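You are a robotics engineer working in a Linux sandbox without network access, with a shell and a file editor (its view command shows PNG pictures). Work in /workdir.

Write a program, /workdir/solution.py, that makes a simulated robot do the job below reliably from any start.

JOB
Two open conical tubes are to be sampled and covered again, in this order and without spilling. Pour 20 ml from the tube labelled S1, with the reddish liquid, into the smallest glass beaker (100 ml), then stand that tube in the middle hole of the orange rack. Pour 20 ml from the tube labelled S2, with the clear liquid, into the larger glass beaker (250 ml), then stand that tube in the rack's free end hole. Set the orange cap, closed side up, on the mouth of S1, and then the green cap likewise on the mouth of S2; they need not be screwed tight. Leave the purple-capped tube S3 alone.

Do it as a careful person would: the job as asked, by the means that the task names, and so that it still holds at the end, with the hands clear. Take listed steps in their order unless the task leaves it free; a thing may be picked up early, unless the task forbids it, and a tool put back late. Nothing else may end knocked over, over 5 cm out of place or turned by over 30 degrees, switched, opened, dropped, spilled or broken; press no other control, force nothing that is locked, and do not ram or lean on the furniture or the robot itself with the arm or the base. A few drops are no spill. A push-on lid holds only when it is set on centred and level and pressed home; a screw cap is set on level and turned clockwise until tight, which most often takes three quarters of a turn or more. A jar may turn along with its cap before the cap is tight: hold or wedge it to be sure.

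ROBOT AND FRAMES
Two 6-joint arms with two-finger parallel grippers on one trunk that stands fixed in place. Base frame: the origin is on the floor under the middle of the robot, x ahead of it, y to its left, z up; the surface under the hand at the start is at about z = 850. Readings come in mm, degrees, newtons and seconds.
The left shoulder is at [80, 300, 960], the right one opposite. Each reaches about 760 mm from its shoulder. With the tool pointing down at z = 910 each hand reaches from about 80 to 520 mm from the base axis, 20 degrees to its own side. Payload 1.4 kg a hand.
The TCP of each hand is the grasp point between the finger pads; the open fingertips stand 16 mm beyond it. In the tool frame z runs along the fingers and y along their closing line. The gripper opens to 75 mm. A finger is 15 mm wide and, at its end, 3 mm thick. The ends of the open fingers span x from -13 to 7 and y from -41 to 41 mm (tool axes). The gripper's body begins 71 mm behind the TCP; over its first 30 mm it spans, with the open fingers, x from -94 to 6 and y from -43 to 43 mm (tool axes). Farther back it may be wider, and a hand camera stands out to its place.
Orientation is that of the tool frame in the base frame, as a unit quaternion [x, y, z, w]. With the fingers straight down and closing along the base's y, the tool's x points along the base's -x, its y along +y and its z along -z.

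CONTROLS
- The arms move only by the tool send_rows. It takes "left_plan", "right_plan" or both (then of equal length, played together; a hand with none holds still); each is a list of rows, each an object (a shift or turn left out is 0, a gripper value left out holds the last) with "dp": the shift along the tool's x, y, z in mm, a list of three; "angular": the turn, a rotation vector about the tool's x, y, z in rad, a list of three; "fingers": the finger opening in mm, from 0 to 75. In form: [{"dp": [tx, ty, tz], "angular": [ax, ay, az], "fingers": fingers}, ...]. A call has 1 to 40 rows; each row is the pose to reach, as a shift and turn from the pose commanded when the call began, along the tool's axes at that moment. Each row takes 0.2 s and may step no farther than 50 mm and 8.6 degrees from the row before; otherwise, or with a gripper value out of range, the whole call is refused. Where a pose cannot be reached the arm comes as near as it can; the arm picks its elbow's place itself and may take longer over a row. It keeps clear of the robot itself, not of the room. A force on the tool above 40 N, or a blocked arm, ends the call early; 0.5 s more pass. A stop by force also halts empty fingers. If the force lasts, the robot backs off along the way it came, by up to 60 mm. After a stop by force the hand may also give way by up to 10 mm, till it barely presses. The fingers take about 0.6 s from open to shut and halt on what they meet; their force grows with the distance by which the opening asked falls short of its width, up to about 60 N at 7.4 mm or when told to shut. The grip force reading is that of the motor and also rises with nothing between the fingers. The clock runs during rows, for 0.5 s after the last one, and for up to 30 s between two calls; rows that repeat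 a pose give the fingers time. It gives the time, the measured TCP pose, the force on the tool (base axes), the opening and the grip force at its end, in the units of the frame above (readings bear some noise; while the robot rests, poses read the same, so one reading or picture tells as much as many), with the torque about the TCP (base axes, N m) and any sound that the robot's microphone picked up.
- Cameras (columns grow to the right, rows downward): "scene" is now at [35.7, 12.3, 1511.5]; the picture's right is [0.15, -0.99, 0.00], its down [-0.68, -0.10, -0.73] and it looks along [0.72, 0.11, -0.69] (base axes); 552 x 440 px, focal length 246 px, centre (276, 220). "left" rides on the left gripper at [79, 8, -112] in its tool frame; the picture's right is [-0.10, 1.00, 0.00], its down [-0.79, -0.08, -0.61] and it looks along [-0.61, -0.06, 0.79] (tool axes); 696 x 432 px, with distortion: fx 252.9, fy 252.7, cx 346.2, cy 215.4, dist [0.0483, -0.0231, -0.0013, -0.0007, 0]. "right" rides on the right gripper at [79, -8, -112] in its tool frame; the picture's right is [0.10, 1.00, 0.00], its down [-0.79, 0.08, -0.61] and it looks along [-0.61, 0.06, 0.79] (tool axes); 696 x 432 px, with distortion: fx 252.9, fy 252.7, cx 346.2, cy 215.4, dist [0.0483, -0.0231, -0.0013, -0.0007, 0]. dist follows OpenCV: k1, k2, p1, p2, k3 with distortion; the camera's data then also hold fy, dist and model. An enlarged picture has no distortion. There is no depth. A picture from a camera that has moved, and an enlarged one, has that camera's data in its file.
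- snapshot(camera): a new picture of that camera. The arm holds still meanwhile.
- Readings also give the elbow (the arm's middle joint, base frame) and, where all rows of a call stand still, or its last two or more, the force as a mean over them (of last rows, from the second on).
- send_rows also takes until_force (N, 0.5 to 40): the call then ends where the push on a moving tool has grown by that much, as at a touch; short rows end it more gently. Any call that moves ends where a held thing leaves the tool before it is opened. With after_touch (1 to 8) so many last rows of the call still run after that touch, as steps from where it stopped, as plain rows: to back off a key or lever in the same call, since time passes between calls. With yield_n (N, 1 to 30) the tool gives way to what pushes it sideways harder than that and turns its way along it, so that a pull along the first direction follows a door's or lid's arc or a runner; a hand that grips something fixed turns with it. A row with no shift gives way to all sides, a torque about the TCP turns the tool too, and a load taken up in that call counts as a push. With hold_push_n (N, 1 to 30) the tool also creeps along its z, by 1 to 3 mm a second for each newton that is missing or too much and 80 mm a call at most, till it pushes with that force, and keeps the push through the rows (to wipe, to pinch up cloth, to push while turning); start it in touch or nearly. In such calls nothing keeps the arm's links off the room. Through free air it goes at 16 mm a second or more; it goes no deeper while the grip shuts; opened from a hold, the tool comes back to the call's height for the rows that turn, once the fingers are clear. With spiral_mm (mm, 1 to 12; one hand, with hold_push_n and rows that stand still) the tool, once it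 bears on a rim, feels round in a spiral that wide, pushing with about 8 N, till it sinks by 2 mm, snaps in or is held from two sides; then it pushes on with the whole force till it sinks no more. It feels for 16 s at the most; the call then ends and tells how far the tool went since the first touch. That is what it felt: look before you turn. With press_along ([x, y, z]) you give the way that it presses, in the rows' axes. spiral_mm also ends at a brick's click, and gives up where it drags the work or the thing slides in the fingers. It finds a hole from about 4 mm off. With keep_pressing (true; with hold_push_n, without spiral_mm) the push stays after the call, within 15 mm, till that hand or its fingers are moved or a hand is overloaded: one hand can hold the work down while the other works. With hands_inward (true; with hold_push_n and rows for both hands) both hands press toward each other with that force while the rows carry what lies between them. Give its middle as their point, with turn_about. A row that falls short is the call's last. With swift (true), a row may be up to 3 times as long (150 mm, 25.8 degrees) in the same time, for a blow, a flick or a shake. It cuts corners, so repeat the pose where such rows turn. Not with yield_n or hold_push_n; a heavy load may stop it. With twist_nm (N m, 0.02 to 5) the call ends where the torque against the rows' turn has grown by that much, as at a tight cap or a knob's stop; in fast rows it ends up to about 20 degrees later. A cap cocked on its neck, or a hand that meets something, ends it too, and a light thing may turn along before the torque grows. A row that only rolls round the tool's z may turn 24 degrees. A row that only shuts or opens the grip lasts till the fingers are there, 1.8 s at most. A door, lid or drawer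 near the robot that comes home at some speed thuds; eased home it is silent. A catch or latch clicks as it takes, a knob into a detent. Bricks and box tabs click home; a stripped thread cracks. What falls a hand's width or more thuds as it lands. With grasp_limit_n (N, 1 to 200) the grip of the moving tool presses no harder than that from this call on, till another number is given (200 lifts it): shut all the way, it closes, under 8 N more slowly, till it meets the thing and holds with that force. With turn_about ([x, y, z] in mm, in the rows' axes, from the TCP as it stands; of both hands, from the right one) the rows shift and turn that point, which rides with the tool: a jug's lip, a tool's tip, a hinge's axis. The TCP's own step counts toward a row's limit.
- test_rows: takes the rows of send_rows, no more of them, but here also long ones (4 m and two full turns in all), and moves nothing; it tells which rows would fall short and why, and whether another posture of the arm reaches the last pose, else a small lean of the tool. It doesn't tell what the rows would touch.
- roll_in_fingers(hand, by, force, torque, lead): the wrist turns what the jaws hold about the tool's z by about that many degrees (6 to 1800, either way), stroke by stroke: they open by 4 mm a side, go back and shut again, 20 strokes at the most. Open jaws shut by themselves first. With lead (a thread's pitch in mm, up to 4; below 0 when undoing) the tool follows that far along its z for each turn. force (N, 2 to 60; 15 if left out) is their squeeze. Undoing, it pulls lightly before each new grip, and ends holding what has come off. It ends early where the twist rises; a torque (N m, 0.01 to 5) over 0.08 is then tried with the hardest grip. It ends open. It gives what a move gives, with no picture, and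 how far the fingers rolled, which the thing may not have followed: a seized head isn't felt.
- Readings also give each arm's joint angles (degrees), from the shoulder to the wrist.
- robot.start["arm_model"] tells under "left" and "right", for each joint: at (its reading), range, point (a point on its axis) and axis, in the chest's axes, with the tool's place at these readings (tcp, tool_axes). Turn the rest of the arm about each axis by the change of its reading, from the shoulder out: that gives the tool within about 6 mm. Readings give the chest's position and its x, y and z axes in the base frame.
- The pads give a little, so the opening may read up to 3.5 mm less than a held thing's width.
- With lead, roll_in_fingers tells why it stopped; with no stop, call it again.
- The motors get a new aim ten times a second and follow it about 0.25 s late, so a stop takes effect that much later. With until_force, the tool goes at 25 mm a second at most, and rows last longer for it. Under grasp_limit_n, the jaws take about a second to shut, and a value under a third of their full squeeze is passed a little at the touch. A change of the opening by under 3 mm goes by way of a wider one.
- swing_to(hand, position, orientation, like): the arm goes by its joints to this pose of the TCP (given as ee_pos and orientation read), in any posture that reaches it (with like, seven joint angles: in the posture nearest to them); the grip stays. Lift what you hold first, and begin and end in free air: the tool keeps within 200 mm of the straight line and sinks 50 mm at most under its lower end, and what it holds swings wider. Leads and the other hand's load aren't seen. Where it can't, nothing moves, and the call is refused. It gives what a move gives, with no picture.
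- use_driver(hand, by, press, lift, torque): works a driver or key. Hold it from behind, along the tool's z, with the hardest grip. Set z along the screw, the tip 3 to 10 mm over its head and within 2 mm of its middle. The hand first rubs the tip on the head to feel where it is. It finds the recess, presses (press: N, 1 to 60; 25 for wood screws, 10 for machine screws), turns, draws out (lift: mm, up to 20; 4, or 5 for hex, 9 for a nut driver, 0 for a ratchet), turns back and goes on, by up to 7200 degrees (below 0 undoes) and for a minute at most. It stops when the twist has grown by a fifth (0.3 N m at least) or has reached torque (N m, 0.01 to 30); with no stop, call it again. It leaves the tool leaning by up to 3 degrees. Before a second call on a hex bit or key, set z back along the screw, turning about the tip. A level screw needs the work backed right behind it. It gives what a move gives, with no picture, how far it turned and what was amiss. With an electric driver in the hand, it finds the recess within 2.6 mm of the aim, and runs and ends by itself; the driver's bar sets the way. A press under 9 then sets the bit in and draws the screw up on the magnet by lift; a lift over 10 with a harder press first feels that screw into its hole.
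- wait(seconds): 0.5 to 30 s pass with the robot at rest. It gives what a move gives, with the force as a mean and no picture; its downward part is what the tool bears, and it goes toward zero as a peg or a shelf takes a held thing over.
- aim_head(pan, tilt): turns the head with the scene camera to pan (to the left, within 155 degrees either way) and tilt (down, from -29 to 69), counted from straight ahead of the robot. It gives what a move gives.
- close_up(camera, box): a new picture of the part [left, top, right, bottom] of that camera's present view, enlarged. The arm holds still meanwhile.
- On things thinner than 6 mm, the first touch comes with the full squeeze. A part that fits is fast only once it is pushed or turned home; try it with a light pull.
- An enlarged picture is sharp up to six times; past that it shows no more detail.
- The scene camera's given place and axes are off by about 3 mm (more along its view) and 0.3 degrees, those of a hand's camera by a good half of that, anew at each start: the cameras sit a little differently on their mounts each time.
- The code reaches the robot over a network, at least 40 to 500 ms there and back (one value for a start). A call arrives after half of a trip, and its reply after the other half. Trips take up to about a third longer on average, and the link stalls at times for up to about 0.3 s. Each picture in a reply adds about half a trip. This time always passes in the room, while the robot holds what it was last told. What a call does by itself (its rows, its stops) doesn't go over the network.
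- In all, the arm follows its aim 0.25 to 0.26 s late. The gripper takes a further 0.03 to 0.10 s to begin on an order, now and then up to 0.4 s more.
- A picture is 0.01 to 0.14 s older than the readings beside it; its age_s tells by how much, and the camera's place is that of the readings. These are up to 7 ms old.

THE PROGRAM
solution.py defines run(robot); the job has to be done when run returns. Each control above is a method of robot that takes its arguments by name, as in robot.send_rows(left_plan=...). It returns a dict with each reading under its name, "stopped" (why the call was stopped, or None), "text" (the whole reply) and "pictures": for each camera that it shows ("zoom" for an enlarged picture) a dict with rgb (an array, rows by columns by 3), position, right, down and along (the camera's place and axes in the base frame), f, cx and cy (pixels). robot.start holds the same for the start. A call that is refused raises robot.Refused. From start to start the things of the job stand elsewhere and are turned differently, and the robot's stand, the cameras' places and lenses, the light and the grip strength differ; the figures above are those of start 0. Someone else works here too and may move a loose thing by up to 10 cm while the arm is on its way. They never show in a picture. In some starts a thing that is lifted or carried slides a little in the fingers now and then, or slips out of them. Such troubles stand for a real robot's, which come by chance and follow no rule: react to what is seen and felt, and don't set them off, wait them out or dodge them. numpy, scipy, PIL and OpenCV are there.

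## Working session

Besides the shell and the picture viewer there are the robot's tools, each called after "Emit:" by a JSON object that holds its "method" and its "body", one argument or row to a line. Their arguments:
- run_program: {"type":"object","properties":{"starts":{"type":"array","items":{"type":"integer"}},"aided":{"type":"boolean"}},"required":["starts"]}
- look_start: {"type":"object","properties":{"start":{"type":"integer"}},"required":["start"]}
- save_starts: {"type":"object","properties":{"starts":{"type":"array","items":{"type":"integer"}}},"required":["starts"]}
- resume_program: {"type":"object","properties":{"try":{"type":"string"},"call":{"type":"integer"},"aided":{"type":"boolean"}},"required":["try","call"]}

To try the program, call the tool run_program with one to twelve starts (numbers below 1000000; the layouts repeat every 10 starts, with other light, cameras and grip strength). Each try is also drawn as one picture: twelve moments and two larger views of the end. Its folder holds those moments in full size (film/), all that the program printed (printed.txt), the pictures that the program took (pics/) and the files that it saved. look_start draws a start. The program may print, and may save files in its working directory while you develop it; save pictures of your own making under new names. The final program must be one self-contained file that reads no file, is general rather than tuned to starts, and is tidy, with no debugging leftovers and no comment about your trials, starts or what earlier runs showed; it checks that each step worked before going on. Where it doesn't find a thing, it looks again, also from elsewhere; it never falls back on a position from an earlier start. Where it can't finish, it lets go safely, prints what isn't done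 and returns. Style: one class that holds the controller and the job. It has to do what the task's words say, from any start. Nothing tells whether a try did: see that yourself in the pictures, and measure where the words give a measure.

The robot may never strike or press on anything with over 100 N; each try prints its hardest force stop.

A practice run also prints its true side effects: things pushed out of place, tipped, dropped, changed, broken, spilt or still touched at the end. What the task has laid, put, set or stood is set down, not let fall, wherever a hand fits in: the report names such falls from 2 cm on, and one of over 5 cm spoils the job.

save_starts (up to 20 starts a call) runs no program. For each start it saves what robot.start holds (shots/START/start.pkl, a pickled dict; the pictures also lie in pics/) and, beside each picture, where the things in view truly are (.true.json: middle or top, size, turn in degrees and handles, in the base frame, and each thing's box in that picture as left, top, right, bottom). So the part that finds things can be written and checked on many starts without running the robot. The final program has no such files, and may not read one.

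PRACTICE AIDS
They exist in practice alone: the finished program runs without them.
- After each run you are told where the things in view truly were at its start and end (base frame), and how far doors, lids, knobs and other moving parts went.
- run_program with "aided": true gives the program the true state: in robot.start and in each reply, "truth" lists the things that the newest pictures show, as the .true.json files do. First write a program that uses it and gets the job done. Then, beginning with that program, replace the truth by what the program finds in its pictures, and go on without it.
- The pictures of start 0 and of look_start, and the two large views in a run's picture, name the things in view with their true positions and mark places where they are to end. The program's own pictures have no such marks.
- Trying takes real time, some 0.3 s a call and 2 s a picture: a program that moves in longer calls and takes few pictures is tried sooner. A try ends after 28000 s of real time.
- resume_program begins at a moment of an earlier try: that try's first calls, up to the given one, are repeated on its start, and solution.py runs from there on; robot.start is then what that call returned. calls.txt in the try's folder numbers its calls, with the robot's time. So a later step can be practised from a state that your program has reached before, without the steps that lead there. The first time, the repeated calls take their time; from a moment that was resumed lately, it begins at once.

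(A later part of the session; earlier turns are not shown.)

```bash
cd /workdir; cat dev/p1_geom.py dev/p3_arm.py; cat dev/dbg.py
```

```text
"""Samples two conical tubes into beakers, stands them in the rack and covers them.

The head's camera finds the things by their outlines. The rack, whose shape is known, serves as a gauge from which
each arm learns its true pose. The dose is poured in portions, with the level in the tube read after each of them.
Tubes and caps are set down under the cameras of both hands, which then check that they sit. Lengths are in mm and
angles in degrees.
"""
from types import SimpleNamespace

import cv2
import numpy as np
from scipy.ndimage import gaussian_filter1d
from scipy.spatial.transform import Rotation
from scipy.stats import theilslopes

X, Y, Z = np.eye(3)
BENCH = 850.0
WORK_AREA = np.array([[300.0, -420.0], [790.0, 420.0]])
SIDE, OTHER = {"left": 1, "right": -1}, {"left": "right", "right": "left"}

# The arm. Joint angles are counted for both arms as for the right one.
PAN, SHOULDER, PITCH, YAW, ROLL = 0, 1, 3, 4, 5
JOINT_MIN = np.array([-140, -88, 2, -88, 2, -118.0])
JOINT_MAX = np.array([140, 118, 175, 88, 178, 118.0])
UPPER_ARM, FOREARM, WRIST = 264.0, np.array([245.0, 0, 60]), 74.0
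TCP_FROM_WRIST = np.array([44.0, 0, 166.3])
TOOL_AHEAD = np.array([[0, 0, 1], [0, 1, 0], [-1, 0, 0.0]])
FRICTION = np.array([0.25, 0.6, 0.55, 0.35, 0.3, 0.3])
BACKLASH = np.array([0.13, 0.035, 0.01, 0.01, 0.09, 0.02])


# ---------------------------------------------------------------- poses (4 x 4 matrices)

def unit(v):
    return v / (np.linalg.norm(v, axis=-1, keepdims=True) + 1e-12)


def turn(axis, degrees):
    """Rotation matrices about one axis."""
    vectors = np.radians(np.asarray(degrees, float))[..., None] * unit(np.asarray(axis, float))
    return Rotation.from_rotvec(vectors.reshape(-1, 3)).as_matrix().reshape(vectors.shape + (3,))


def pose(position=(0, 0, 0), rotation=np.eye(3)):
    position, rotation = np.asarray(position, float), np.asarray(rotation, float)
    result = np.zeros(np.broadcast_shapes(position.shape[:-1], rotation.shape[:-2]) + (4, 4))
    result[..., :3, :3], result[..., :3, 3], result[..., 3, 3] = rotation, position, 1
    return result


def place(frame):
    return frame[..., :3, 3]


def inverse(frame):
    return np.linalg.inv(frame)


def carry(frame, points):
    """Points given in a frame, in the axes that the frame is given in."""
    return np.asarray(points, float) @ np.swapaxes(frame[..., :3, :3], -1, -2) + (
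        place(frame) if frame.ndim == 2 else place(frame)[..., None, :])


def shifted(frame, shift):
    return pose(shift) @ frame


def from_step(step):
    """The pose for a shift in mm and a rotation vector in degrees."""
    return pose(step[..., :3], Rotation.from_rotvec(np.radians(step[..., 3:])).as_matrix())


def to_step(frame):
    return np.concatenate([place(frame), np.degrees(Rotation.from_matrix(frame[..., :3, :3]).as_rotvec())], -1)


def upright(frame):
    """The same pose, turned by as little as makes its z point up."""
    return pose(place(frame), Rotation.align_vectors([Z], [frame[:3, 2]])[0].as_matrix() @ frame[:3, :3])


def lean(frame):
    return np.degrees(np.arccos(min(1, frame[2, 2])))


def heading(yaw, pitch, roll=0.0):
    """Tool orientation with the fingers turned left by yaw and down by pitch."""
    return turn(Z, yaw) @ turn(Y, pitch) @ turn(X, roll) @ TOOL_AHEAD


def yaw_of(tool):
    return np.degrees(np.arctan2(tool[..., 1, 2], tool[..., 0, 2]))


def between(start, end, mm, degrees):
    """Poses on the straight way from start to end, eased at both ends, in steps no longer than given."""
    shift = place(end) - place(start)
    spin = to_step(inverse(start) @ end)[3:]
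    steps = max(np.linalg.norm(shift) / mm, np.linalg.norm(spin) / degrees)
    count = int(np.ceil(steps)) + (2 if steps > 1.5 else 0)
    speed = np.minimum(1, np.minimum(np.arange(count) + 0.5, np.arange(count)[::-1] + 0.5) / 2) if count else np.ones(1)
    share = (np.cumsum(speed) / speed.sum())[:, None]
    return pose(place(start) + share * shift,
                start[:3, :3] @ Rotation.from_rotvec(np.radians(share * spin)).as_matrix())


# ---------------------------------------------------------------- kinematics

def arm_base(hand):
    return np.array([60.0, 300.0 * SIDE[hand], 960.0])


def tool_pose(hand, q):
    q = np.asarray(q, float)
    axes = turn(Z, q[..., 0])
    point = arm_base(hand) + 20 * axes[..., 0]
    axes = axes @ turn(Y, q[..., 1])
    point = point + UPPER_ARM * axes[..., 2]
    axes = axes @ turn(Y, q[..., 2] - 90)
    point = point + axes @ FOREARM
    axes = axes @ turn(Y, q[..., 3])
    point = point + WRIST * axes[..., 0]
    axes = axes @ turn(Z, 90 - q[..., 4]) @ turn(X, q[..., 5]) @ TOOL_AHEAD
    return pose(point + axes @ TCP_FROM_WRIST, axes)


def joint_angles(hand, tool):
    """The elbow-up joint angles for tool poses; not a number where they are too far away."""
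    wrist = place(tool) - tool[..., :3, :3] @ TCP_FROM_WRIST - arm_base(hand)
    pan = np.arctan2(wrist[..., 1], wrist[..., 0])
    axes = turn(Z, -np.degrees(pan)) @ tool[..., :3, :3] @ TOOL_AHEAD.T
    yaw = np.arcsin(np.clip(axes[..., 1, 0], -1, 1))
    pitch = np.arctan2(-axes[..., 2, 0], axes[..., 0, 0])
    roll = np.arctan2(-axes[..., 1, 2], axes[..., 1, 1])
    out = np.hypot(wrist[..., 0], wrist[..., 1]) - 20 - WRIST * np.cos(pitch)
    up = wrist[..., 2] + WRIST * np.sin(pitch)
    forearm = np.linalg.norm(FOREARM)
    cosine = (out ** 2 + up ** 2 - UPPER_ARM ** 2 - forearm ** 2) / (2 * UPPER_ARM * forearm)
    bend = np.arccos(np.where(np.abs(cosine) < 1, cosine, np.nan))
    shoulder = np.arctan2(out, up) - np.arctan2(forearm * np.sin(bend), UPPER_ARM + forearm * np.cos(bend))
    elbow = bend + np.arctan2(FOREARM[2], FOREARM[0])
    return np.degrees(np.stack([pan, shoulder, elbow, pitch - shoulder - elbow + np.pi / 2, np.pi / 2 - yaw, roll], -1))


def in_short_steps(hand, start, aims):
    """Joint aims with more put in between wherever the tool would step farther than one row may."""
    path = np.vstack([start, aims])
    steps = to_step(inverse(tool_pose(hand, path[:-1])) @ tool_pose(hand, path[1:]))
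    counts = 1 + (np.linalg.norm(steps.reshape(-1, 2, 3), axis=2) // [46, 8]).max(1).astype(int)
    return np.vstack([np.linspace(a, b, count + 1)[1:] for a, b, count in zip(path, path[1:], counts)])


def joint_room(q):
    """Degrees left to the nearest joint limit or to the stretched elbow."""
    room = np.minimum(q - JOINT_MIN, JOINT_MAX - q).min(-1)
    return np.nan_to_num(np.minimum(room, (q[..., 2] - 22) / 4), nan=-90)


def sag(q):
    """How far the joints give under the arm's weight, beyond what their motors read."""
    upper, fore, wrist = np.radians([q[..., 1], q[..., 1] + q[..., 2] - 90, q[..., 1] + q[..., 2] + q[..., 3] - 90])
    give = np.zeros(q.shape)
    give[..., 1] = 0.43 * np.sin(upper) + 0.24 * np.cos(fore)
    give[..., 3] = 0.55 * np.cos(wrist)
    return give


class Job:
    """The robot's controller and the job. A step that does not work out raises RuntimeError and is begun again."""

    def __init__(self, robot):
        self.robot, self.reading = robot, robot.start
        self.views = {name: make_view(picture) for name, picture in robot.start["pictures"].items()}
        self.arms = {hand: self.new_arm(hand) for hand in SIDE}
        self.rack = None
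        self.loose = {}                 # name: pose, of what stands on the bench
        self.seen = {}                  # name: the latest pictures of it from above
        self.origins = {}               # name: the place that it was taken from
        self.doses = {}                 # name of a tube: how its pouring has gone so far
        self.racked = {"S3"}            # the tubes in the rack
        self.capped = {}                # name of a cap that is on its tube: the hand that set it there

    # ------------------------------------------------------------ the arms' true poses

    def new_arm(self, hand):
        """What is known of an arm. errors: joint offsets, base shift, camera shift and camera turn."""
        q = self.joints(hand)
        read = pose(self.reading[hand + "_ee_pos"], Rotation.from_quat(self.reading[hand + "_orientation"]).as_matrix())
        return SimpleNamespace(start=q, aim=q, slack=np.zeros(6), lead=np.array([-FRICTION, FRICTION]),
                               errors=np.zeros(15), sightings=[], mount=inverse(read) @ self.views[hand].frame,
                               load=None, hold=None, grip=TUBE_GRIPS[0], markings=None, plan=None, way=None)

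    def joints(self, hand):
        """The joint readings, made finer by the tool's position, which is read with more digits."""
        q = np.array(self.reading[hand + "_joint angles"], float)[[0, 1, 3, 4, 5, 6]]
        if hand == "left":
            q = q * [-1, 1, 1, 1, -1, -1] + [0, 0, 0, 0, 180, 0]
        places = place(tool_pose(hand, q + 0.01 * np.eye(7, 6, -1)))
        slopes, miss = (places[1:] - places[0]) / 0.01, self.reading[hand + "_ee_pos"] - places[0]
        return q + slopes @ np.linalg.solve(slopes.T @ slopes + 4 * np.eye(3), miss)

    def true_pose(self, hand, q, slack, errors):
        return shifted(tool_pose(hand, q + errors[:6] + sag(q) + slack), errors[6:9])

    def tool(self, hand):
        return self.true_pose(hand, self.joints(hand), self.arms[hand].slack, self.arms[hand].errors)

    def joints_for(self, hand, tool):
        """The joint readings at which the tool truly has this pose."""
        errors = self.arms[hand].errors
        q = joint_angles(hand, shifted(tool, -errors[6:9])) - errors[:6]
        return q - sag(q)

    def mount(self, hand, errors):
        return shifted(self.arms[hand].mount, errors[9:12]) @ from_step(np.r_[0, 0, 0, errors[12:]])

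    def learn_arm(self, hand):
        """Fits the arm's errors to all that its camera has seen of the rack."""
        arm = self.arms[hand]
        q, slack, seen, root = (np.array(part) for part in zip(*arm.sightings))

        def misses(errors):
            racks = self.true_pose(hand, q, slack, errors) @ self.mount(hand, errors) @ seen
            steps = to_step(inverse(racks) @ self.rack)
            at_start = place(self.true_pose(hand, arm.start, 0, errors) - tool_pose(hand, arm.start))
            return np.r_[np.einsum("nij,ni->nj", root, steps).ravel(), errors[:6] / [0.7, 0.7, 0.7, 3, 2, 3],
                         at_start / [6, 6, 3], errors[9:12] / 1.7, errors[12:] / 0.2]

        for _ in range(4):
            miss = misses(arm.errors)
            slopes = np.column_stack([(misses(arm.errors + 1e-3 * axis) - miss) / 1e-3 for axis in np.eye(15)])
            arm.errors = arm.errors - np.linalg.lstsq(slopes, miss, rcond=None)[0]

    def sight_rack(self, hand):
        """Finds the rack in the hand's camera and learns from it where the hand truly is."""
        arm, view = self.arms[hand], self.look(hand)
        guess = self.rack if len(arm.sightings) > 1 else swivel_onto_rack(view, self.rack, 4 if arm.sightings else 9)
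        fit = fit_rack(view, guess, [15, 15, 15, 4, 4, 4], 10)
        if fit and fit.share > 0.4:
            lever = np.eye(6)
            lever[:3, 3:] = np.radians(np.cross(np.eye(3), carry(inverse(fit.frame), place(view.frame))))
            noise = inverse(fit.weight + 1e-4 * np.eye(6)) + lever @ np.diag([0.5] * 3 + [0.1] * 3) ** 2 @ lever.T
            root = np.linalg.cholesky(inverse(noise))
            arm.sightings.append((self.joints(hand), arm.slack, inverse(view.frame) @ fit.frame, root))
            self.learn_arm(hand)

    def calibrate(self, hand):
        """Shows the rack to the hand's camera from six poses, and makes sure that it has stayed in place."""
        arm, side = self.arms[hand], SIDE[hand]
        for _ in range(3):
            rack, arm.sightings = self.rack, []
            for x, y, z, yaw, pitch, roll in ((-110, 130, 190, 0, 62, 0), (-70, 60, 190, -25, 66, -35),
                                              (-40, 100, 230, 0, 45, -70), (-130, 90, 190, 10, 30, 0),
                                              (-90, 130, 220, -10, 40, 65), (-90, 110, 210, 15, 45, 0)):
                point = place(rack) + [x, side * y, z]
                tool = pose(point, heading(self.bearing(hand, point) + side * yaw, pitch, side * roll))
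                if self.reaches(hand, tool):
                    self.move(hand, tool)
                    self.sight_rack(hand)
            self.park(hand)
            self.find_rack()
            if len(arm.sightings) >= 4 and np.linalg.norm(place(self.rack) - place(rack)) < 2:
                return
        raise RuntimeError(f"the {hand} hand's camera does not make out the rack")

    # ------------------------------------------------------------ moving

    def play(self, hand, aims, fingers=None, **options):
        """Sends the arm through these joint aims, one to a row. fingers is an opening, or one for each row."""
        arm = self.arms[hand]
        aims = in_short_steps(hand, arm.aim, aims)
        for part in np.split(aims, range(40, len(aims), 40)):
            steps = to_step(inverse(tool_pose(hand, arm.aim)) @ tool_pose(hand, part))
            rows = [{"dp": step[:3].tolist(), "angular": np.radians(step[3:]).tolist()} for step in steps]
            for row, opening in zip(rows, [] if fingers is None else np.ravel(fingers)):
                row["fingers"] = float(opening)
            before = self.joints(hand)
            self.reading = self.robot.send_rows(**{hand + "_plan": rows}, **options)
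            went_back = np.abs(np.diff([arm.aim, *part], axis=0)).sum(0) > np.abs(part[-1] - arm.aim) + 0.6
            arm.aim, q = part[-1], self.joints(hand)
            arm.slack = np.clip(np.where(went_back, q - arm.aim, arm.slack + before - q), -BACKLASH, BACKLASH)
            if self.reading["stopped"] or np.abs(q - arm.aim).max() > 6:
                arm.aim = q
                raise RuntimeError(f"the {hand} arm stopped short ({self.reading['stopped']})")
            if arm.load and not self.holds(hand, arm.load):
                lost, arm.load = arm.load, None
                raise RuntimeError(f"{lost} slips out of the fingers")

    def reaches(self, hand, tools, margin=0):
        return joint_room(self.joints_for(hand, tools)).min() > margin

    def follow(self, hand, tools, fingers=None):
        """Moves the tool through true poses, with each joint's aim ahead by what its friction takes."""
        if not self.reaches(hand, tools):
            raise RuntimeError(f"a pose is out of the {hand} arm's reach")
        arm, now = self.arms[hand], self.joints(hand)
        aims, mark, way = [], self.joints_for(hand, self.tool(hand)), np.zeros(6)
        for q in self.joints_for(hand, tools):
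            moving = np.abs(q - mark) > 0.07
            way, mark = np.where(moving, np.sign(q - mark), way), np.where(moving, q, mark)
            aims.append(np.where(way == 0, arm.aim, q + np.where(way > 0, arm.lead[1], arm.lead[0]) + way * BACKLASH))
        self.play(hand, aims + aims[-1:], fingers)
        lead, moved = arm.aim - self.joints(hand), (self.joints(hand) - now) * way > 0.25
< truncated lines 305-318 >
...their friction holds them still."""
        arm, q = self.arms[hand], self.joints(hand)
        (back, forth), lead = arm.lead, arm.aim - q
        lead = np.select([turns > 0, turns < 0], [np.maximum(lead, forth) + arm.slack + BACKLASH,
                                                  np.minimum(lead, back) + arm.slack - BACKLASH], (back + forth) / 2)
        self.play(hand, np.linspace(arm.aim, q + turns + lead, rows)[1:].tolist() + [q + turns + lead])

    def settle(self, hand, target, point=(0, 0, 0), mm=1.0):
        """Brings a point that rides with the tool to where a target pose has it.

        The joints stick and slip, so as few as can do it take part: one each for sideways, up and ahead.
        """
        for attempt in range(10):
            miss, slopes = carry(target, point) - carry(self.tool(hand), point), self.slopes(hand, point)
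            if np.linalg.norm(miss * [1, 1, 0.6]) < mm * (1 + attempt / 15):
                return
            for sideways in (PAN, YAW, ROLL):
                used = [sideways, SHOULDER, PITCH]
                turns = np.linalg.solve(slopes[used].T, miss)
                if abs(turns[0]) > 0.33:
                    break
            worthwhile = np.abs(turns) * np.linalg.norm(slopes[used], axis=1) > 0.55 * mm
            self.nudge(hand, (np.clip(turns, -1.5, 1.5) * worthwhile) @ np.eye(6)[used])

    def dip(self, hand, point, mm):
        """Lowers a point that rides with the tool by the shoulder alone, which keeps it on its line."""
        self.nudge(hand, np.eye(6)[SHOULDER] * mm / -self.slopes(hand, point)[SHOULDER, 2], 3 + int(mm / 2))

    def tip(self, hand, start, stop, step):
        """Tilts the held tube along the arm's way of pouring."""
        arm, tilts = self.arms[hand], np.linspace(start, stop, 2 + int(abs(stop - start) / step))[1:]
        self.follow(hand, pouring_poses(arm.hold, *arm.way, tilts))

    def rise(self, hand, mm=15):
        """Up to the height at which hand and load clear everything: straight, or back along the way of pouring."""
        arm = self.arms[hand]
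        if arm.way:
            self.tip(hand, lean(self.tool(hand) @ arm.hold), 0, 4)
            arm.way = None
        if place(self.tool(hand))[2] < arm.grip.travel - 18:
            self.move(hand, raised(self.tool(hand), arm.grip.travel), mm)

    def park(self, hand):
        self.rise(hand)
        self.move(hand, pose((345, 340 * SIDE[hand], TRAVEL), heading(0, 56)), 25 if self.arms[hand].load else 35)

    def withdraw(self):
        """Takes both hands up and out of the way, an empty one first."""
        for hand in SIDE:
            self.rise(hand, 8)
        for hand in sorted(SIDE, key=lambda hand: bool(self.arms[hand].load)):
            self.park(hand)

    def set_fingers(self, hand, opening, **options):
        self.play(hand, [self.arms[hand].aim] * 4, opening, **options)

    def holds(self, hand, name):
        return abs(self.reading[hand + "_grip_width"] + 1 - 2 * SHAPES[name].radius) < 4

    # ------------------------------------------------------------ looking

    def look(self, camera, around=None, margin=0.2):
        """A picture with the camera's true pose; enlarged to the points in around, if there are any."""
        wide = self.views[camera]
        if camera in SIDE:
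            wide.frame = self.tool(camera) @ self.mount(camera, self.arms[camera].errors)
        if around is None:
            view = self.views[camera] = make_view(self.robot.snapshot(camera=camera)["pictures"][camera])
        else:
            size, pixels = np.array(wide.rgb.shape[1::-1]), project(wide, around)
            half = size * np.clip((np.ptp(pixels, axis=0) / size).max() * (1 + margin), 1 / 6, 0.95) / 2
            middle = np.clip((pixels.min(0) + pixels.max(0)) / 2, half, size - half)
            part = np.r_[middle - half, middle + half].round().astype(int).tolist()
            view = make_view(self.robot.close_up(camera=camera, box=part)["pictures"]["zoom"], wide.bench)
        if camera in SIDE:
            view.frame = wide.frame
        return view

    def find_rack(self):
        """Finds the rack with the head's camera. Its y points from the end with S3 to the other."""
        for pan in (None, 12, -12, 0):
            if pan is not None:
                self.reading = self.robot.aim_head(pan=pan, tilt=48)
            known = self.rack if pan is None else None
            guess = rough_rack(self.look("scene")) if known is None else known
            if guess is None:
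                continue
            view = self.look("scene", carry(guess, box((-36, -110, 0), (36, 110, 120))))
            fit = fit_rack(view, guess, [15, 15, 0.01, 0.01, 0.01, 10], 25 if known is None else 8)
            if fit and fit.share > (0.4 if known is None else 0.56):
                ends = [fit.frame, fit.frame @ pose(rotation=turn(Z, 180))]
                cap = pose((0, HOLES["S3"], RACK_FLOOR + TUBE_HEIGHT - 9))
                self.rack = max(ends, key=lambda end: home_in([view], PURPLE_CAP, end @ cap, SLIDE, 8)[1])
                return
        raise RuntimeError("the rack is not to be seen")

    def spot(self, camera, name, frame, ways=SLIDE, reach=12, plain=0.5):
        """A picture that shows a thing plainly near a pose, with its pose there as found; else None."""
        shape = SHAPES[name]
        view = self.look(camera, extent(shape, frame), 0.4)
        view.found, score = home_in([view], shape, frame, ways, reach)
        return view if score > plain else None

    def hunt(self, camera, views, name):
        """Searches pictures of the bench for a thing, looks closer and notes its place. Tells whether it is there."""
        def taken(spots):
            return gaps(spots + Z, self.posts([name]), self.rack) < SHAPES[name].radius - 6

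        frame, score = max((search(view, SHAPES[name], taken) for view in views), key=lambda found: found[1])
        view = score > 0.25 and self.spot(camera, name, frame, plain=0.45)
        if view:
            self.loose[name], self.seen[name] = view.found, [view]
        return bool(view)

    def survey(self, needed=None):
        """Brings the places of all things up to date. For one that is needed now the hands' cameras search too."""
        self.find_rack()
        views = [self.look("scene", box((345, y - 150, BENCH), (720, y + 150, BENCH + 80)), 0) for y in (-170, 0, 170)]
        away = [arm.load for arm in self.arms.values()] + [*self.racked, *self.capped]
        before, self.loose = self.loose, {}
        for name in (name for name in SHAPES if name not in away):
            if name in before and name != needed and max(
                    home_in([view], SHAPES[name], before[name], SLIDE, 4)[1] for view in views) > 0.65:
                self.loose[name] = before[name]
            elif not self.hunt("scene", views, name) and name in before and name != needed:
                self.loose[name] = before[name]
        for hand, y in [(hand, y) for y in (170, 270) for hand in SIDE]:
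            if needed and needed not in self.loose:
                self.move(hand, pose((400, y * SIDE[hand], TRAVEL + 30), heading(-10 * SIDE[hand], 62)), 20)
                self.hunt(hand, [self.look(hand)], needed)
                self.park(hand)
        if needed and needed not in self.loose:
            raise RuntimeError(f"{needed} is not to be seen")


# ======================= development only =======================
import pickle, sys, traceback
np.set_printoptions(precision=1,suppress=True,linewidth=170)
TUBE_GRIP,CAP_GRIP=TUBE_GRIPS[0],CAP_GRIPS[0]; OUT=open('log.txt','w',buffering=1)
LOG=[]; MOVES=[]; J=[None]; VERB=[True]
def say(*a):
    if VERB[0]: print(f"{J[0].reading['time']:.0f}",*a,file=OUT)
class Spy:
    def __init__(s,r): s.r=r; s.start=r.start; s.truth=r.start.get('truth'); s.Refused=r.Refused; s.n=0
    def __getattr__(s,k):
        f=getattr(s.r,k)
        def g(**kw):
            s.n+=1; o=f(**kw); s.truth=o.get('truth',s.truth)
            if o.get('stopped') or 'ound' in o.get('text',''): print('   !!',s.n,k,o.get('stopped'),[l for l in o['text'].split('\n') if 'ound' in l])
            if k=='wait' and s.truth and 0:
                j=J[0]; j.reading=o
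                for h in SIDE:
                    if j.arms[h].load in HOLES: F=j.tool(h)@j.arms[h].hold; j.look(h); say('tipped',f'{lean(F):.1f}',*off(SHAPES['S1'],F))
            return o
        return g
def stack(): return '/'.join(f.name for f in traceback.extract_stack() if hasattr(Job,f.name) and f.name not in('run','look'))
_look=Job.look
def look(j,camera,around=None,margin=.2,tag=None):
    v=_look(j,camera,around,margin); v.call=j.robot.n
    LOG.append(dict(tag=tag or stack(),cam=camera,zoom=around is not None,view=v,model=v.frame,call=j.robot.n,time=j.reading['time'],truth=j.robot.truth,
        tool={h:j.tool(h) for h in SIDE},hold={h:j.arms[h].hold for h in SIDE},load={h:j.arms[h].load for h in SIDE},rack=j.rack,loose=dict(j.loose),fits=[]))
    for e in LOG[:-8]: 
        if e['view'] is not None and not any(e['view'] is w for w in [*j.views.values(),*sum(j.seen.values(),[])]): e['view'].rgb=None; e['view'].blurs={}
    return v
Job.look=look
_play=Job.play
def play(j,h,aims,*a,**k):
    try: _play(j,h,aims,*a,**k)
    finally: MOVES.append(dict(call=j.robot.n,hand=h,aims=np.array(aims),q=j.joints(h),slack=j.arms[h].slack,tool=j.tool(h),errors=j.arms[h].errors,force=j.reading[h+'_wrist_force'],width=j.reading[h+'_grip_width'],tag=stack()))
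Job.play=play
def near(p,name=None):
    c=[t for t in (J[0].robot.truth or []) if 'centre' in t and t['name'] in ((name,) if name else ('sample tube','beaker','tube cap'))]
    return min(c,key=lambda t:np.linalg.norm(np.array(t['centre'])-p)) if c else None
def off(shape,frame):
    p=carry(frame,[0,0,shape.height/2]); t=near(p,'sample tube' if shape.height>100 else 'beaker' if shape.height>50 else 'tube cap')
    return (p-t['centre'],t['tilt']) if t else ('','')
def sname(shape): return next((k for k,v in SHAPES.items() if v is shape),'top' if shape is TUBE_TOP else 'ends' if shape is TUBE_ENDS else 'purple')
def entry(v): return next(e for e in LOG[::-1] if e['call']==v.call)
def keep(views,shape,F,sc,guess=None):
    for v in views: e=entry(v); e['fits'].append(dict(name=sname(shape),calls=[v.call],guess=guess,frame=e['view'].frame@inverse(v.frame)@F,score=sc))
def err(shape,F): return ['err',*off(shape,F)] if J[0].robot.truth else []
_home=home_in; _held=fit_held; _foot=fit_foot; _swing=fit_swing; LAST=[None]; NOTE=[]
def home_in(views,shape,frame,ways,reach):
    views=list(views); F,sc=_home(views,shape,frame,ways,reach); who=sys._getframe(1).f_code.co_name; LAST[0]=F
    if who not in('<genexpr>','<lambda>','<listcomp>','fit_held','search','fit_foot','fit_swing','fit_racked'):
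        keep(views,shape,F,sc,frame); d=to_step(inverse(frame)@F)[:max(2,len(ways))]
        if who=='see_load': NOTE.append(f'top {sc:.2f} {d}')
        elif (entry(views[0])['cam']!='scene' and 'beaker' not in sname(shape)) or sc<.3 or np.abs(d[:2]).max()>6: say(views[0].call,who,entry(views[0])['cam'][0],sname(shape),f'{sc:.2f}','d',d,*err(shape,F))
    return F,sc
def fit_held(views,shape,frame):
    views=list(views); F,sc=_held(views,shape,frame); keep(views,shape,F,sc,frame); NOTE[:]=[f'{views[0].call} {sname(shape)[:6]} {sc:.2f} d {to_step(inverse(frame)@F)[:5]} lean {lean(F):.1f}']; return F,sc
def fit_swing(view,tube):
    S,sc=_swing(view,tube); keep([view],TUBE_ENDS,LAST[0],sc); NOTE[:]=[f'swing {sc:.2f}']; return S,sc
def fit_foot(views,tube):
    F,sc=_foot(views,tube); keep(views,TUBE_ENDS,F,sc)
    if len(views)>1: say(views[0].call,'HOLD',f'{sc:.2f}',to_step(inverse(TUBE_GRIP.hold)@F)[[0,1,2,4]],*NOTE)
    else: NOTE[:]=[f'{sc:.2f} {sight_ways(views[0],tube)@to_step(inverse(tube)@F)}']
    return F,sc
_vol=volume
def volume(views,sf,lo,hi):
    r=_vol(views,sf,lo,hi); lv=(r or 0)/ML_PER_MM
    sc=np.mean([match(v,sf,v.found@pose([lv*Z],np.eye(3)-np.outer(Z,v.found[2,:3]/v.found[2,2]-Z)),.5) for v in views])
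    say('LEVEL',[v.call for v in views],f'{lv:.1f} {sc:.2f}',*[f'{(_vol([v],sf,lo,hi) or 0)/ML_PER_MM:.1f}' for v in views])
    for v in views: v.level=lv
    return r
_fit=fit_rack
def fit_rack(view,guess,spread,reach):
    f=_fit(view,guess,spread,reach); who=sys._getframe(1).f_code.co_name
    entry(view)['rackfit']=f and f.frame
    if f is None or (who=='rack_views' and f.share<.45) or (who=='find_rack' and len(LOG)>3 and np.abs(to_step(inverse(guess)@f.frame)).max()>1): say(view.call,who,f and (f.count,round(f.share,2)),f and to_step(inverse(guess)@f.frame))
    return f
def wrap(name,show):
    f=getattr(Job,name)
    def g(j,*a,**k):
        r=f(j,*a,**k); show(j,r,*a,**k); return r
    setattr(Job,name,g)
def save(j):
    import copy
    S=copy.deepcopy({k:v for k,v in vars(j).items() if k not in('robot','reading')}); S['n']=j.robot.n
    for v in [*S['views'].values(),*sum(S['seen'].values(),[])]: v.blurs={}
    pickle.dump(S,open(f'job_{j.robot.n}.pkl','wb'))
def restore(robot,path):
    j=Job.__new__(Job); vars(j).update(pickle.load(open(path,'rb'))); j.robot=Spy(robot); j.reading=robot.start; J[0]=j
    for a in j.arms.values(): a.grip=CAP_GRIP if a.load and 'cap' in a.load else TUBE_GRIP
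    return j
wrap('calibrate',lambda j,r,h:say('calib',h,len(j.arms[h].sightings),j.arms[h].errors))
wrap('take',lambda j,r,h,n,g,T:(say(j.robot.n,'take',h,n,r,j.reading[h+'_grip_width'],j.reading[h+'_grasp_force']),))
wrap('pour',lambda j,r,h,s,e,d:say(f'POUR {e:.1f} portion {0.7*(DOSE-j.doses[j.arms[h].load].full+j.doses[j.arms[h].load].left):.1f} reached {lean(r@j.arms[h].hold):.1f}'))
_sb=slide_between
def slide_between(a,b):
    r=_sb(a,b); c=cv2.matchTemplate(b,a[60:-60,3:-3],cv2.TM_CCORR_NORMED).max(1); say(J[0].robot.n,'SLID',r,f'{c.max():.2f} {c[60]:.2f}'); return r
_fr=fit_racked
def fit_racked(views,tube):
    views=list(views); F,sc=_fr(views,tube); keep(views,TUBE_TOP,F,sc); say(views[0].call,'RACKED',f'{sc:.2f} lean {lean(F):.1f}',F[:2,2]*57.3,*err(TUBE_TOP,F)); return F,sc
wrap('see_load',lambda j,r,h,n:say(' ',*NOTE,'miss',r))
wrap('lower_tube',lambda j,r,h,n:say('LOWER',r,f'{j.height_over(h,place(j.hole(n))):.1f}',j.reading[h+'_wrist_force']))
wrap('lower_cap',lambda j,r,h,n:say('CAP',r))
import builtins
def print(*a,**k):
    builtins.print(*a,**k)
    if not k: say('SAID',*a)
wrap('plan_pick',lambda j,r,n,p:say('pick plan',n,p,f'{r[0]:.0f}',r[1],r[2].opening))
wrap('plan_pour',lambda j,r,*a:say('pour plan',f'{r[0]:.0f}',r[1][0],f'{r[1][2]:.0f}',r[1][3]))
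def dump():
    for e in LOG: e['view'].rgb=None; e['view'].blurs={}
    pickle.dump(LOG,open('log.pkl','wb')); pickle.dump(MOVES,open('moves.pkl','wb'))
def run(robot):
    j=J[0]=Job(Spy(robot))
    try: j.run()
    finally:
        import resource; say('calls',j.robot.n,'peak MB',resource.getrusage(resource.RUSAGE_SELF).ru_maxrss//1024); dump()
```

```bash
cd /workdir; cat dev/p2_vision.py dev/p2c_glass.py
```

```text
# ---------------------------------------------------------------- pictures

def make_view(picture, bench=None):
    """A picture with its camera: frame has the picture's right, down and along as its axes."""
    left, _, right = np.linalg.svd(np.column_stack([picture["right"], picture["down"], picture["along"]]))
    rgb = picture["rgb"].astype(np.float32)
    return SimpleNamespace(
        rgb=rgb, bench=bench_colour(rgb) if bench is None else bench, blurs={},
        frame=pose(picture["position"], left @ right), focal=np.array([picture["f"], picture.get("fy", picture["f"])]),
        centre=np.array([picture["cx"], picture["cy"]]) - 0.5,
        distortion=np.array(picture.get("dist", np.zeros(5)), float))


def bench_colour(rgb):
    hue, saturation, value = np.moveaxis(cv2.cvtColor(rgb / 255, cv2.COLOR_RGB2HSV), -1, 0)
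    beige = (hue > 20) & (hue < 110) & (saturation > 0.08) & (saturation < 0.45) & (value > 0.45)
    return np.median(rgb[beige] if beige.any() else rgb.reshape(-1, 3), 0)


def blurred(view, blur):
    """The logarithm of a picture's colours relative to the bench's, blurred."""
    if blur not in view.blurs:
        view.blurs = {blur: np.log((cv2.GaussianBlur(view.rgb, (0, 0), blur) + 10) / (view.bench + 10))}
    return view.blurs[blur]


def project(view, points):
    local = (np.asarray(points, float) - place(view.frame)) @ view.frame[:3, :3]
    depth = np.maximum(local[..., 2], 1e-3)
    x, y = np.clip(local[..., 0] / depth, -1.8, 1.8), np.clip(local[..., 1] / depth, -1.3, 1.3)
    if view.distortion.any():
        k1, k2, p1, p2, k3 = view.distortion
        r2 = x * x + y * y
        gain = 1 + r2 * (k1 + r2 * (k2 + r2 * k3))
        x, y = x * gain + 2 * p1 * x * y + p2 * (r2 + 2 * x * x), y * gain + p1 * (r2 + 2 * y * y) + 2 * p2 * x * y
    return np.stack([x, y], -1) * view.focal + view.centre


def rays(view, pixels):
    flat = (np.asarray(pixels, float) - view.centre) / view.focal
    if view.distortion.any():
        flat = cv2.undistortPoints(flat.reshape(-1, 1, 2), np.eye(3), view.distortion).reshape(flat.shape)
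    return unit(np.concatenate([flat, np.ones(flat.shape[:-1] + (1,))], -1) @ view.frame[:3, :3].T)


def at_height(view, pixels, height):
    """Where the sight lines of pixels meet a level plane."""
    lines = rays(view, pixels)
    return place(view.frame) + lines * ((height - place(view.frame)[2]) / np.minimum(lines[..., 2:], -1e-3))


def in_view(view, pixels, margin=3):
    return ((pixels > margin) & (pixels < np.array(view.rgb.shape[1::-1]) - 1 - margin)).all(-1)


def sample(image, pixels):
    grid = np.ascontiguousarray(pixels.reshape(-1, pixels.shape[-2], 2), np.float32)
    values = cv2.remap(image, grid, None, cv2.INTER_LINEAR, borderMode=cv2.BORDER_REPLICATE)
    return values.reshape(pixels.shape[:-1] + image.shape[2:])


def joined(curves):
    return tuple(np.concatenate(part) for part in zip(*curves))


def box(low, high):
    return np.array([(x, y, z) for x in (low[0], high[0]) for y in (low[1], high[1]) for z in (low[2], high[2])], float)


# ---------------------------------------------------------------- the rack, which also serves as a gauge

RACK_HOLES = np.array([-84.0, -42, 0, 42, 84])
HOLES = {"S3": RACK_HOLES[0], "S1": RACK_HOLES[2], "S2": RACK_HOLES[4]}
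RACK_TOP, RACK_UNDER, RACK_FLOOR, HOLE_RADIUS = 54.3, 50.1, 3.8, 15.5
RACK_BOARDS = [((-36, -110, 0), (36, 110, RACK_FLOOR)), ((-30, -110, 0), (30, -106, RACK_TOP)),
               ((-30, 106, 0), (30, 110, RACK_TOP)), ((-30, -110, RACK_UNDER), (30, 110, RACK_TOP))]


def orange(colours):
    """How orange colours are that are given relative to the bench's."""
    return colours[..., 0] - colours[..., 2]


def rack_edges():
    """Points on the rack's edges, and the edges' directions there."""
    def line(start, end, spacing):
        span = np.subtract(end, start)
        count = int(np.linalg.norm(span) / spacing)
        return start + span * ((np.arange(count) + 0.5) / count)[:, None], np.tile(unit(span), (count, 1))

    out = turn(Z, np.arange(0, 360, 15)) @ X
    curves = [(HOLE_RADIUS * out + [0, hole, z], np.cross(Z, out))
              for hole in RACK_HOLES for z in (RACK_UNDER, RACK_TOP)]
    for s in (-1, 1):
        curves += [line((s * x, -108, z), (s * x, 108, z), 5)
                   for x, z in ((36, 0), (36, RACK_FLOOR), (30, RACK_UNDER), (30, RACK_TOP))]
        curves += [line((s * 30, y, 6), (s * 30, y, 48), 4) for y in (-110, -106, 106, 110)]
        curves += [line((-x, s * 110, z), (x, s * 110, z), 4) for x, z in ((34, 0), (28, RACK_TOP))]
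    return joined(curves)


def hits_rack(eye, lines):
    hit = []
    for low, high in RACK_BOARDS:
        a, b = (low - eye) / (lines + 1e-12), (high - eye) / (lines + 1e-12)
        enter, leave = np.minimum(a, b).max(-1), np.maximum(a, b).min(-1)
        hit.append((enter < leave) & (enter > 0))
    ends = [eye + lines * along[..., None] for along in (enter, leave)]
    for hole in RACK_HOLES:
        hit[-1] &= ~np.all([np.hypot(end[..., 0], end[..., 1] - hole) < HOLE_RADIUS for end in ends], 0)
    return np.any(hit, 0)


def rack_outline(view, frame):
    """The edge points that lie on the rack's outline in a view, their pixels and outward normals there."""
    eye = carry(inverse(frame), place(view.frame))
    points, tangents = rack_edges()
    pixels = project(view, carry(frame, points))
    normals = unit(project(view, carry(frame, points + 0.2 * tangents)) - pixels)[:, ::-1] * [1, -1]
    scale = view.focal[0] / np.linalg.norm(eye - points, axis=1, keepdims=True)
    hit = [hits_rack(eye, rays(view, pixels + mm * scale * normals) @ frame[:3, :3]) for mm in (-1.8, -0.35, 0.35, 1.8)]
    keep = (hit[0] == hit[1]) & (hit[2] == hit[3]) & (hit[1] != hit[2]) & in_view(view, pixels)
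    keep &= (carry(frame, points) - place(view.frame)) @ view.frame[:3, 2] > 20
    return points[keep], pixels[keep], (normals * np.where(hit[1], 1, -1)[:, None])[keep]


def orange_edges(view, pixels, normals, reach):
    """How far along each normal orange gives way to a pale background, and whether it does."""
    offsets = np.arange(-reach - 4, reach + 4.01, 0.5)
    profiles = sample(view.rgb, pixels[:, None] + normals[:, None] * offsets[:, None]) / view.bench
    beyond = profiles[:, np.minimum(np.arange(len(offsets)) + 6, len(offsets) - 1)]
    pale = (orange(beyond) < 0.25) & (beyond[..., 1] > 0.42)
    fall = -gaussian_filter1d(orange(profiles), 1.5, axis=1, order=1) * pale
    best = 8 + fall[:, 8:-8].argmax(1)
    before, peak, after = (fall[np.arange(len(best)), best + k] for k in (-1, 0, 1))
    fine = np.clip(0.5 * (before - after) / np.minimum(before - 2 * peak + after, -1e-8), -1, 1)
    return offsets[best] + 0.5 * fine, (peak > 0.025) & (before <= peak) & (after <= peak)


def fit_rack(view, guess, spread, reach):
    """Moves the rack from a guessed pose until its outline lies on the picture's edges.

    spread is the guess's uncertainty in the rack's axes (mm, degrees), reach the first search width
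    in pixels. Gives the pose and the weight of the evidence for it, or None if the rack is not there.
    """
    frame, prior = guess, np.diag(1 / np.array(spread, float) ** 2)
    for width in np.geomspace(reach, 2, 6).round():
        points, pixels, normals = rack_outline(view, frame)
        if len(points) < 30:
            return None
        offsets, found = orange_edges(view, pixels, normals, width)
        points, normals, targets = points[found], normals[found], (pixels + normals * offsets[:, None])[found]
        for _ in range(3):
            miss, *nudged = (((project(view, carry(frame @ from_step(step), points)) - targets) * normals).sum(1)
                             for step in 0.01 * np.eye(7, 6, -1))
            slopes = (np.array(nudged) - miss).T / 0.01
            weighted = slopes.T / (1 + (4 * miss / width) ** 2) / (0.3 * width) ** 2
            pull = weighted @ miss + prior @ to_step(inverse(guess) @ frame)
            frame = frame @ from_step(-np.linalg.solve(weighted @ slopes + prior, pull))
    count = int((np.abs(miss) < 0.6 + view.focal[0] / 700).sum())
    fit = SimpleNamespace(frame=frame, weight=weighted @ slopes, count=count, share=count / len(found))
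    return fit if count >= 30 and fit.share >= 0.3 else None


def swivel_onto_rack(view, frame, degrees):
    """The rack's pose after the swivel about the camera that best lays it on the orange in the picture."""
    points, _, normals = rack_outline(view, frame)
    if not len(points):
        return frame
    mask = cv2.GaussianBlur((orange(view.rgb / view.bench) > 0.4).astype(np.float32), (0, 0), 2.5)
    steps = np.arange(-degrees, degrees + 0.1, 0.8)
    turns = np.stack(np.meshgrid(steps, steps, steps[::4]), -1).reshape(-1, 3)
    frames = view.frame @ from_step(np.hstack([0 * turns, turns])) @ inverse(view.frame) @ frame
    pixels = project(view, carry(frames, points))
    return frames[(sample(mask, pixels - 3 * normals) - sample(mask, pixels + 3 * normals)).sum(1).argmax()]


def rough_rack(view):
    """The pose of the largest orange patch on the bench, with its y along the patch, or None."""
    mask = (orange(view.rgb / view.bench) > 0.5).astype(np.uint8)
    if not mask.any():
        return None
    _, labels = cv2.connectedComponents(cv2.morphologyEx(mask, cv2.MORPH_CLOSE, np.ones((3, 3))))
    spots = at_height(view, np.argwhere(mask)[:, ::-1], BENCH + 0.7 * RACK_TOP)[:, :2]
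    labels = labels[mask > 0] * ((spots > WORK_AREA[0]) & (spots < WORK_AREA[1])).all(1)
    if np.count_nonzero(labels) < 100:
        return None
    middle, size, angle = cv2.minAreaRect(spots[labels == np.bincount(labels[labels > 0]).argmax()].astype(np.float32))
    return pose((*middle, BENCH), turn(Z, angle + 90 * (size[0] > size[1])))


# ---------------------------------------------------------------- finding round things

TUBE_RADIUS, TUBE_HEIGHT, BORE, CONE_TOP = 14.0, 113.0, 13.2, 16.6
CAP_RADIUS, CAP_HEIGHT = 17.4, 11.6
ML_PER_MM = np.pi * BORE ** 2 / 1000

# A shape has edges (points on its outline, for an eye's place), the contrast that they show in a picture, and perhaps
# edges that it lacks. Shapes that are searched on the bench also have a test for the colour of their body.
# Ways in which a thing's pose is searched: shifts in mm and turns in degrees, in its own axes.
SLIDE, SHIFT, FREE = np.eye(6)[:2], np.eye(6)[:3], np.eye(6)[:5]
UNPINCHED = np.array([1, 0, 1, 0, 1, 0])      # the ways that two pads, which close along y, leave open
LEANING = FREE[3:] + np.radians(RACK_UNDER) * np.array([FREE[1], -FREE[0]])      # the ways that a hole leaves open


def arc(eye, radius, height, first, last, count, up):
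    """Points, tangents and outward directions on a ring, between two angles counted from the eye's side."""
    angles = np.arctan2(eye[1], eye[0]) + np.radians(np.linspace(first, last, count))
    out = np.column_stack([np.cos(angles), np.sin(angles), np.zeros(count)])
    return radius * out + height * Z, np.cross(Z, out), np.tile(up * Z, (count, 1))


def sides(eye, radius, low, high, count):
    """The same for the two lines along which a cylinder turns away from the eye."""
    spread = np.degrees(np.arccos(min(1, radius / np.hypot(eye[0], eye[1]))))
    feet = np.repeat(arc(eye, radius, 0, -spread, spread, 2, 0)[0], count, 0)
    return feet + np.tile(np.linspace(low, high, count), 2)[:, None] * Z, np.tile(Z, (2 * count, 1)), unit(feet)


def end_arc(eye, radius, height, count, up):
    """The half of a cylinder's upper (up is 1) or lower (-1) edge that lies on its outline."""
    return arc(eye, radius, height, *((100, 260) if up * (eye[2] - height) > 0 else (-80, 80)), count, up)


def cylinder(eye, radius, height, count):
    """The outline of a cylinder, with about count points on each of its four parts."""
    return joined([end_arc(eye, radius, height, count, 1), end_arc(eye, radius, 0, count, -1),
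                   sides(eye, radius, 1, height - 1, int(np.clip(count * height / (3 * radius), 4, count)))])


def plastic_contrast(inside, _on, outside):
    return ((inside - outside) @ np.array([[-1, 0], [0, -1.6], [1, 1]], np.float32)).max(-1) / 0.08


def glass_contrast(inside, on, outside):
    return (np.minimum(inside, outside) - on).mean(-1) / 0.04


def redness(colours):
    return colours[..., 0] - colours[..., 1]


def tube_shape(red):
    def body(colours):
        return redness(colours) > 0.3 if red else (redness(colours) < 0.1) & (colours[..., 2] - colours[..., 0] > 0.05)

    def edges(eye):
        return joined([cylinder(eye, TUBE_RADIUS, TUBE_HEIGHT, 18), arc(eye, BORE, CONE_TOP, -70, 70, 14 * red, -1)])

    return SimpleNamespace(radius=TUBE_RADIUS, height=TUBE_HEIGHT, contrast=plastic_contrast, edges=edges,
                           body=body, body_heights=(20, 28), surface=surface_shape(red))


def surface_shape(red):
    """The near and far edges of a liquid's surface. Clear liquid is darker between them, red liquid is redder below."""
    def edges(eye):
        points, tangents, up = joined([arc(eye, BORE, 0, middle - 66, middle + 66, 27, 1) for middle in (0, 180)])
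        return points, tangents, up if red else unit(points)

    def red_above(colours, floor):
        return np.maximum(redness(colours) - floor, 0) / 0.08

    if not red:
        return SimpleNamespace(edges=edges, contrast=lambda inside, _on, outside: (outside - inside)[..., 1] / 0.12)
    higher = SimpleNamespace(edges=lambda eye: arc(eye, BORE, 3.5, 114, 246, 27, 1),
                             contrast=lambda _inside, on, _outside: red_above(on, 0.1))
    return SimpleNamespace(edges=edges, lacks=higher,
                           contrast=lambda inside, _on, outside: red_above(inside, 0.05) - red_above(outside, 0.05))


def cap_shape(tint):
    tint = np.array(tint, np.float32)
    return SimpleNamespace(radius=CAP_RADIUS, height=CAP_HEIGHT, body_heights=(6, 11),
                           body=lambda colours: colours @ tint > 0.45,
                           contrast=lambda inside, _on, outside: (inside - outside) @ tint / 0.5,
                           edges=lambda eye: cylinder(eye, CAP_RADIUS, CAP_HEIGHT, 22))


def beaker_shape(radius, height):
    return SimpleNamespace(radius=radius + 1, height=height, body_heights=(1.1 * height, 1.3 * height),
                           body=lambda colours: (np.ptp(colours, axis=-1) < 0.2) & (colours[..., 1] > -0.6),
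                           contrast=glass_contrast, edges=lambda eye: arc(eye, radius, height, -115, 115, 50, 1))


SHAPES = {"S1": tube_shape(True), "S2": tube_shape(False),
          "small beaker": beaker_shape(26.4, 70.5), "large beaker": beaker_shape(36.4, 95.5),
          "orange cap": cap_shape((1.2, -0.6, -0.6)), "green cap": cap_shape((-1, 1, 0))}
PURPLE_CAP = cap_shape((0, -1, 1))
CAPS = {"S1": "orange cap", "S2": "green cap"}

# What is plain to see of a tube in the rack, and of one between the fingers.
TUBE_TOP = SimpleNamespace(radius=TUBE_RADIUS, height=TUBE_HEIGHT, contrast=plastic_contrast,
                           edges=lambda eye: sides(eye, TUBE_RADIUS, 60, TUBE_HEIGHT - 6, 24))
TUBE_ENDS = SimpleNamespace(
    radius=TUBE_RADIUS, height=TUBE_HEIGHT, contrast=plastic_contrast,
    edges=lambda eye: joined([sides(eye, TUBE_RADIUS, 1, 15, 16), sides(eye, TUBE_RADIUS, 19, 42, 10),
                              sides(eye, BORE, 19, 42, 10), end_arc(eye, TUBE_RADIUS, 0, 20, -1),
                              end_arc(eye, BORE, CONE_TOP, 8, -1), end_arc(eye, TUBE_RADIUS, TUBE_HEIGHT, 8, 1)]),
    lacks=SimpleNamespace(contrast=plastic_contrast, edges=lambda eye: sides(eye, TUBE_RADIUS, -15, -6, 8)))


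def extent(shape, frame):
    return carry(frame, box((-shape.radius, -shape.radius, 0), (shape.radius, shape.radius, shape.height)))


def match(view, shape, frames, mm):
    """For each pose of a shape, how well the picture bears it out to within some mm, up to 1."""
    eye = carry(inverse(frames[len(frames) // 2]), place(view.frame))
    blur = round(float(np.clip(max(mm, 0.25) * view.focal[0] / np.linalg.norm(eye), 0.9, 8)), 1)
    points, tangents, outward = shape.edges(eye)
    pixels, ahead, beyond = (project(view, carry(frames, points + 0.1 * way)) for way in (0, tangents, outward))
    normals = unit(ahead - pixels)[..., ::-1] * [1, -1]
    normals *= np.sign((normals * (beyond - pixels)).sum(-1, keepdims=True)) * 1.5 * blur
    evidence = np.tanh(shape.contrast(*(sample(blurred(view, blur), pixels + k * normals) for k in (-1, 0, 1))))
    against = match(view, shape.lacks, frames, mm) if hasattr(shape, "lacks") else 0
    return (np.maximum(evidence, -0.3) * in_view(view, pixels)).mean(-1) - 0.4 * against


def home_in(views, shape, frame, ways, reach):
    """Searches round a pose along some ways (steps of about 1 mm), coarsely first. Gives the best pose and match."""
    step = max(reach / {2: 12, 3: 6}.get(len(ways), 2), 0.4)
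    while True:
        offsets = np.arange(-round(reach / step), round(reach / step) + 1) * step
        frames = frame @ from_step(np.stack(np.meshgrid(*[offsets] * len(ways)), -1).reshape(-1, len(ways)) @ ways)
        scores = np.mean([match(view, shape, frames, 0.6 * step) for view in views], 0)
        frame = frames[scores.argmax()]
        if step < 0.1:
            return frame, scores.max()
        reach, step = (1.4 if len(ways) < 4 else 0.8) * step, (0.5 if len(ways) < 4 else 0.8) * step


def fit_held(views, shape, frame):
    """The same for a thing between the fingers, where it may have slid or swung about their closing line."""
    swing = np.array([-np.radians(0.6 * shape.height), 0, 0, 0, 1, 0])
    moved, _ = home_in(views, shape, frame, np.array([0.6 * FREE[0], FREE[2], swing]), 14)
    ways = np.vstack([SHIFT, 0.4 * FREE[3], swing])
    stayed, moved = (home_in(views, shape, guess, ways, 2) for guess in (frame, moved))
    return moved if moved[1] > stayed[1] + 0.02 else stayed


def fit_racked(views, tube):
    """The same for a tube in a hole of the rack, where it may lean any way."""
    return home_in(views, TUBE_TOP, home_in(views, TUBE_TOP, tube, LEANING, 24)[0], FREE[[0, 1, 3, 4]], 3)


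def sight_ways(view, tube):
    """Ways of shifting a tube as a camera sees its foot: along the tube, along the line of sight, and across both."""
    sight = unit(carry(inverse(tube), place(view.frame)) - 10 * Z)
    across = unit(np.cross(sight, Z))
    return np.array([np.cross(sight, across), sight, across]) @ SHIFT


def fit_foot(views, tube):
    """The pose of a tube, turned as given, that pictures from one camera show between the fingers, and its match."""
    ways = sight_ways(views[0], tube)
    tube, _ = home_in(views, TUBE_ENDS, tube, ways[:2] * [[1], [0.7]], 18)
    return home_in(views, TUBE_ENDS, tube, ways * [[0.5], [1.4], [0.5]], 4)


def centre_tube(view, tube):
    """Shifts a tube, and swings it about its y, onto the line midway between its sides below the fingers."""
    across = unit(np.cross(carry(inverse(tube), place(view.frame)), Z))
    heights, offsets = np.arange(2.0, 52), np.arange(-19, 19.01, 0.1)
    points = carry(tube, heights[:, None, None] * Z + offsets[:, None] * across)
    rows, edges = sample(blurred(view, 0.9), project(view, points)), []
    for inward in (rows[:, :190], rows[:, :-191:-1]):
        plastic = plastic_contrast(inward, None, inward[:, :20].mean(1, keepdims=True))
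        edges.append((plastic > np.minimum(0.8, 0.5 * plastic[:, 30:75].max(1, keepdims=True))).argmax(1))
    slope, shift = theilslopes(0.05 * (edges[0] - edges[1]), heights)[:2]
    return tube @ pose(shift * across, turn(Y, np.degrees(slope) / across[0]))


def fit_swing(view, tube):
    """How a picture from aside shows a tube to have swung about its y, the fingers' closing line, and its match."""
    found, _ = home_in([view], TUBE_ENDS, tube, np.vstack([sight_ways(view, tube)[[0, 2]], 0.7 * FREE[4]]), 16)
    found = centre_tube(view, centre_tube(view, found))
    return pose(rotation=(inverse(tube) @ found)[:3, :3]), match(view, TUBE_ENDS, found[None], 0.4)[0]


def markings(view, tube):
    """The edges that cross a tube in a picture, chiefly those of its scale and label, on a grid of 0.25 mm."""
    across = unit(np.cross(carry(inverse(tube), place(view.frame)), Z))
    points = np.arange(7, 120, 0.25)[:, None, None] * Z + np.arange(-13, 13.1, 0.25)[:, None] * across
    return np.tanh(np.gradient(sample(blurred(view, 0.9), project(view, carry(tube, points)))[..., 0], axis=0) / 0.02)


def slide_between(before, after):
    """How far, in mm, a tube's markings have moved along it."""
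    return abs(cv2.matchTemplate(after, before[60:-60, 3:-3], cv2.TM_CCORR_NORMED).max(1).argmax() - 60) / 4


def search(view, shape, taken):
    """The best place for a shape standing on the bench, of those that are not taken, and its match."""
    spots = np.mgrid[slice(*WORK_AREA[:, 0], 4), slice(*WORK_AREA[:, 1], 4), BENCH:BENCH + 1].reshape(3, -1).T
    spots = spots[in_view(view, project(view, spots + 0.7 * shape.height * Z), 10) & ~taken(spots)]
    if not len(spots):
        return pose(), 0.0
    spots = spots[np.argsort(np.linalg.norm(place(view.frame) - spots, axis=1))]
    away = place(view.frame) - spots
    frames = pose(spots, turn(Z, np.degrees(np.arctan2(away[:, 1], away[:, 0]))))
    body = np.vstack([arc(X, 0.9 * shape.radius, z, -40, 40, 5, 0)[0] for z in shape.body_heights])
    coloured = 0.25 + 0.75 * shape.body(sample(blurred(view, 1), project(view, carry(frames, body)))).mean(-1)
    parts = np.array_split(frames, 1 + len(frames) // 1000)
    scores = coloured * np.concatenate([match(view, shape, part, 2) for part in parts])
    best = [(*home_in([view], shape, pose(spots[i]), SLIDE, 4), coloured[i]) for i in np.argsort(scores)[-6:]]
    return max(((frame, score * colour) for frame, score, colour in best), key=lambda found: found[1])


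def volume(views, surface, least, most):
    """The ml that pictures show in a tube, counted as if its bore went down to its foot; None if they do not show it.

    Each view has the tube's pose as found.
    """
    amounts, scores = np.arange(least, most, 0.05), 0
    for view in views:
        level = np.eye(3) - np.outer(Z, view.found[2, :3] / view.found[2, 2] - Z)
        scores += match(view, surface, view.found @ pose(amounts[:, None] / ML_PER_MM * Z, level), 0.5) / len(views)
    return amounts[scores.argmax()] if scores.max() > 0.18 else None
```

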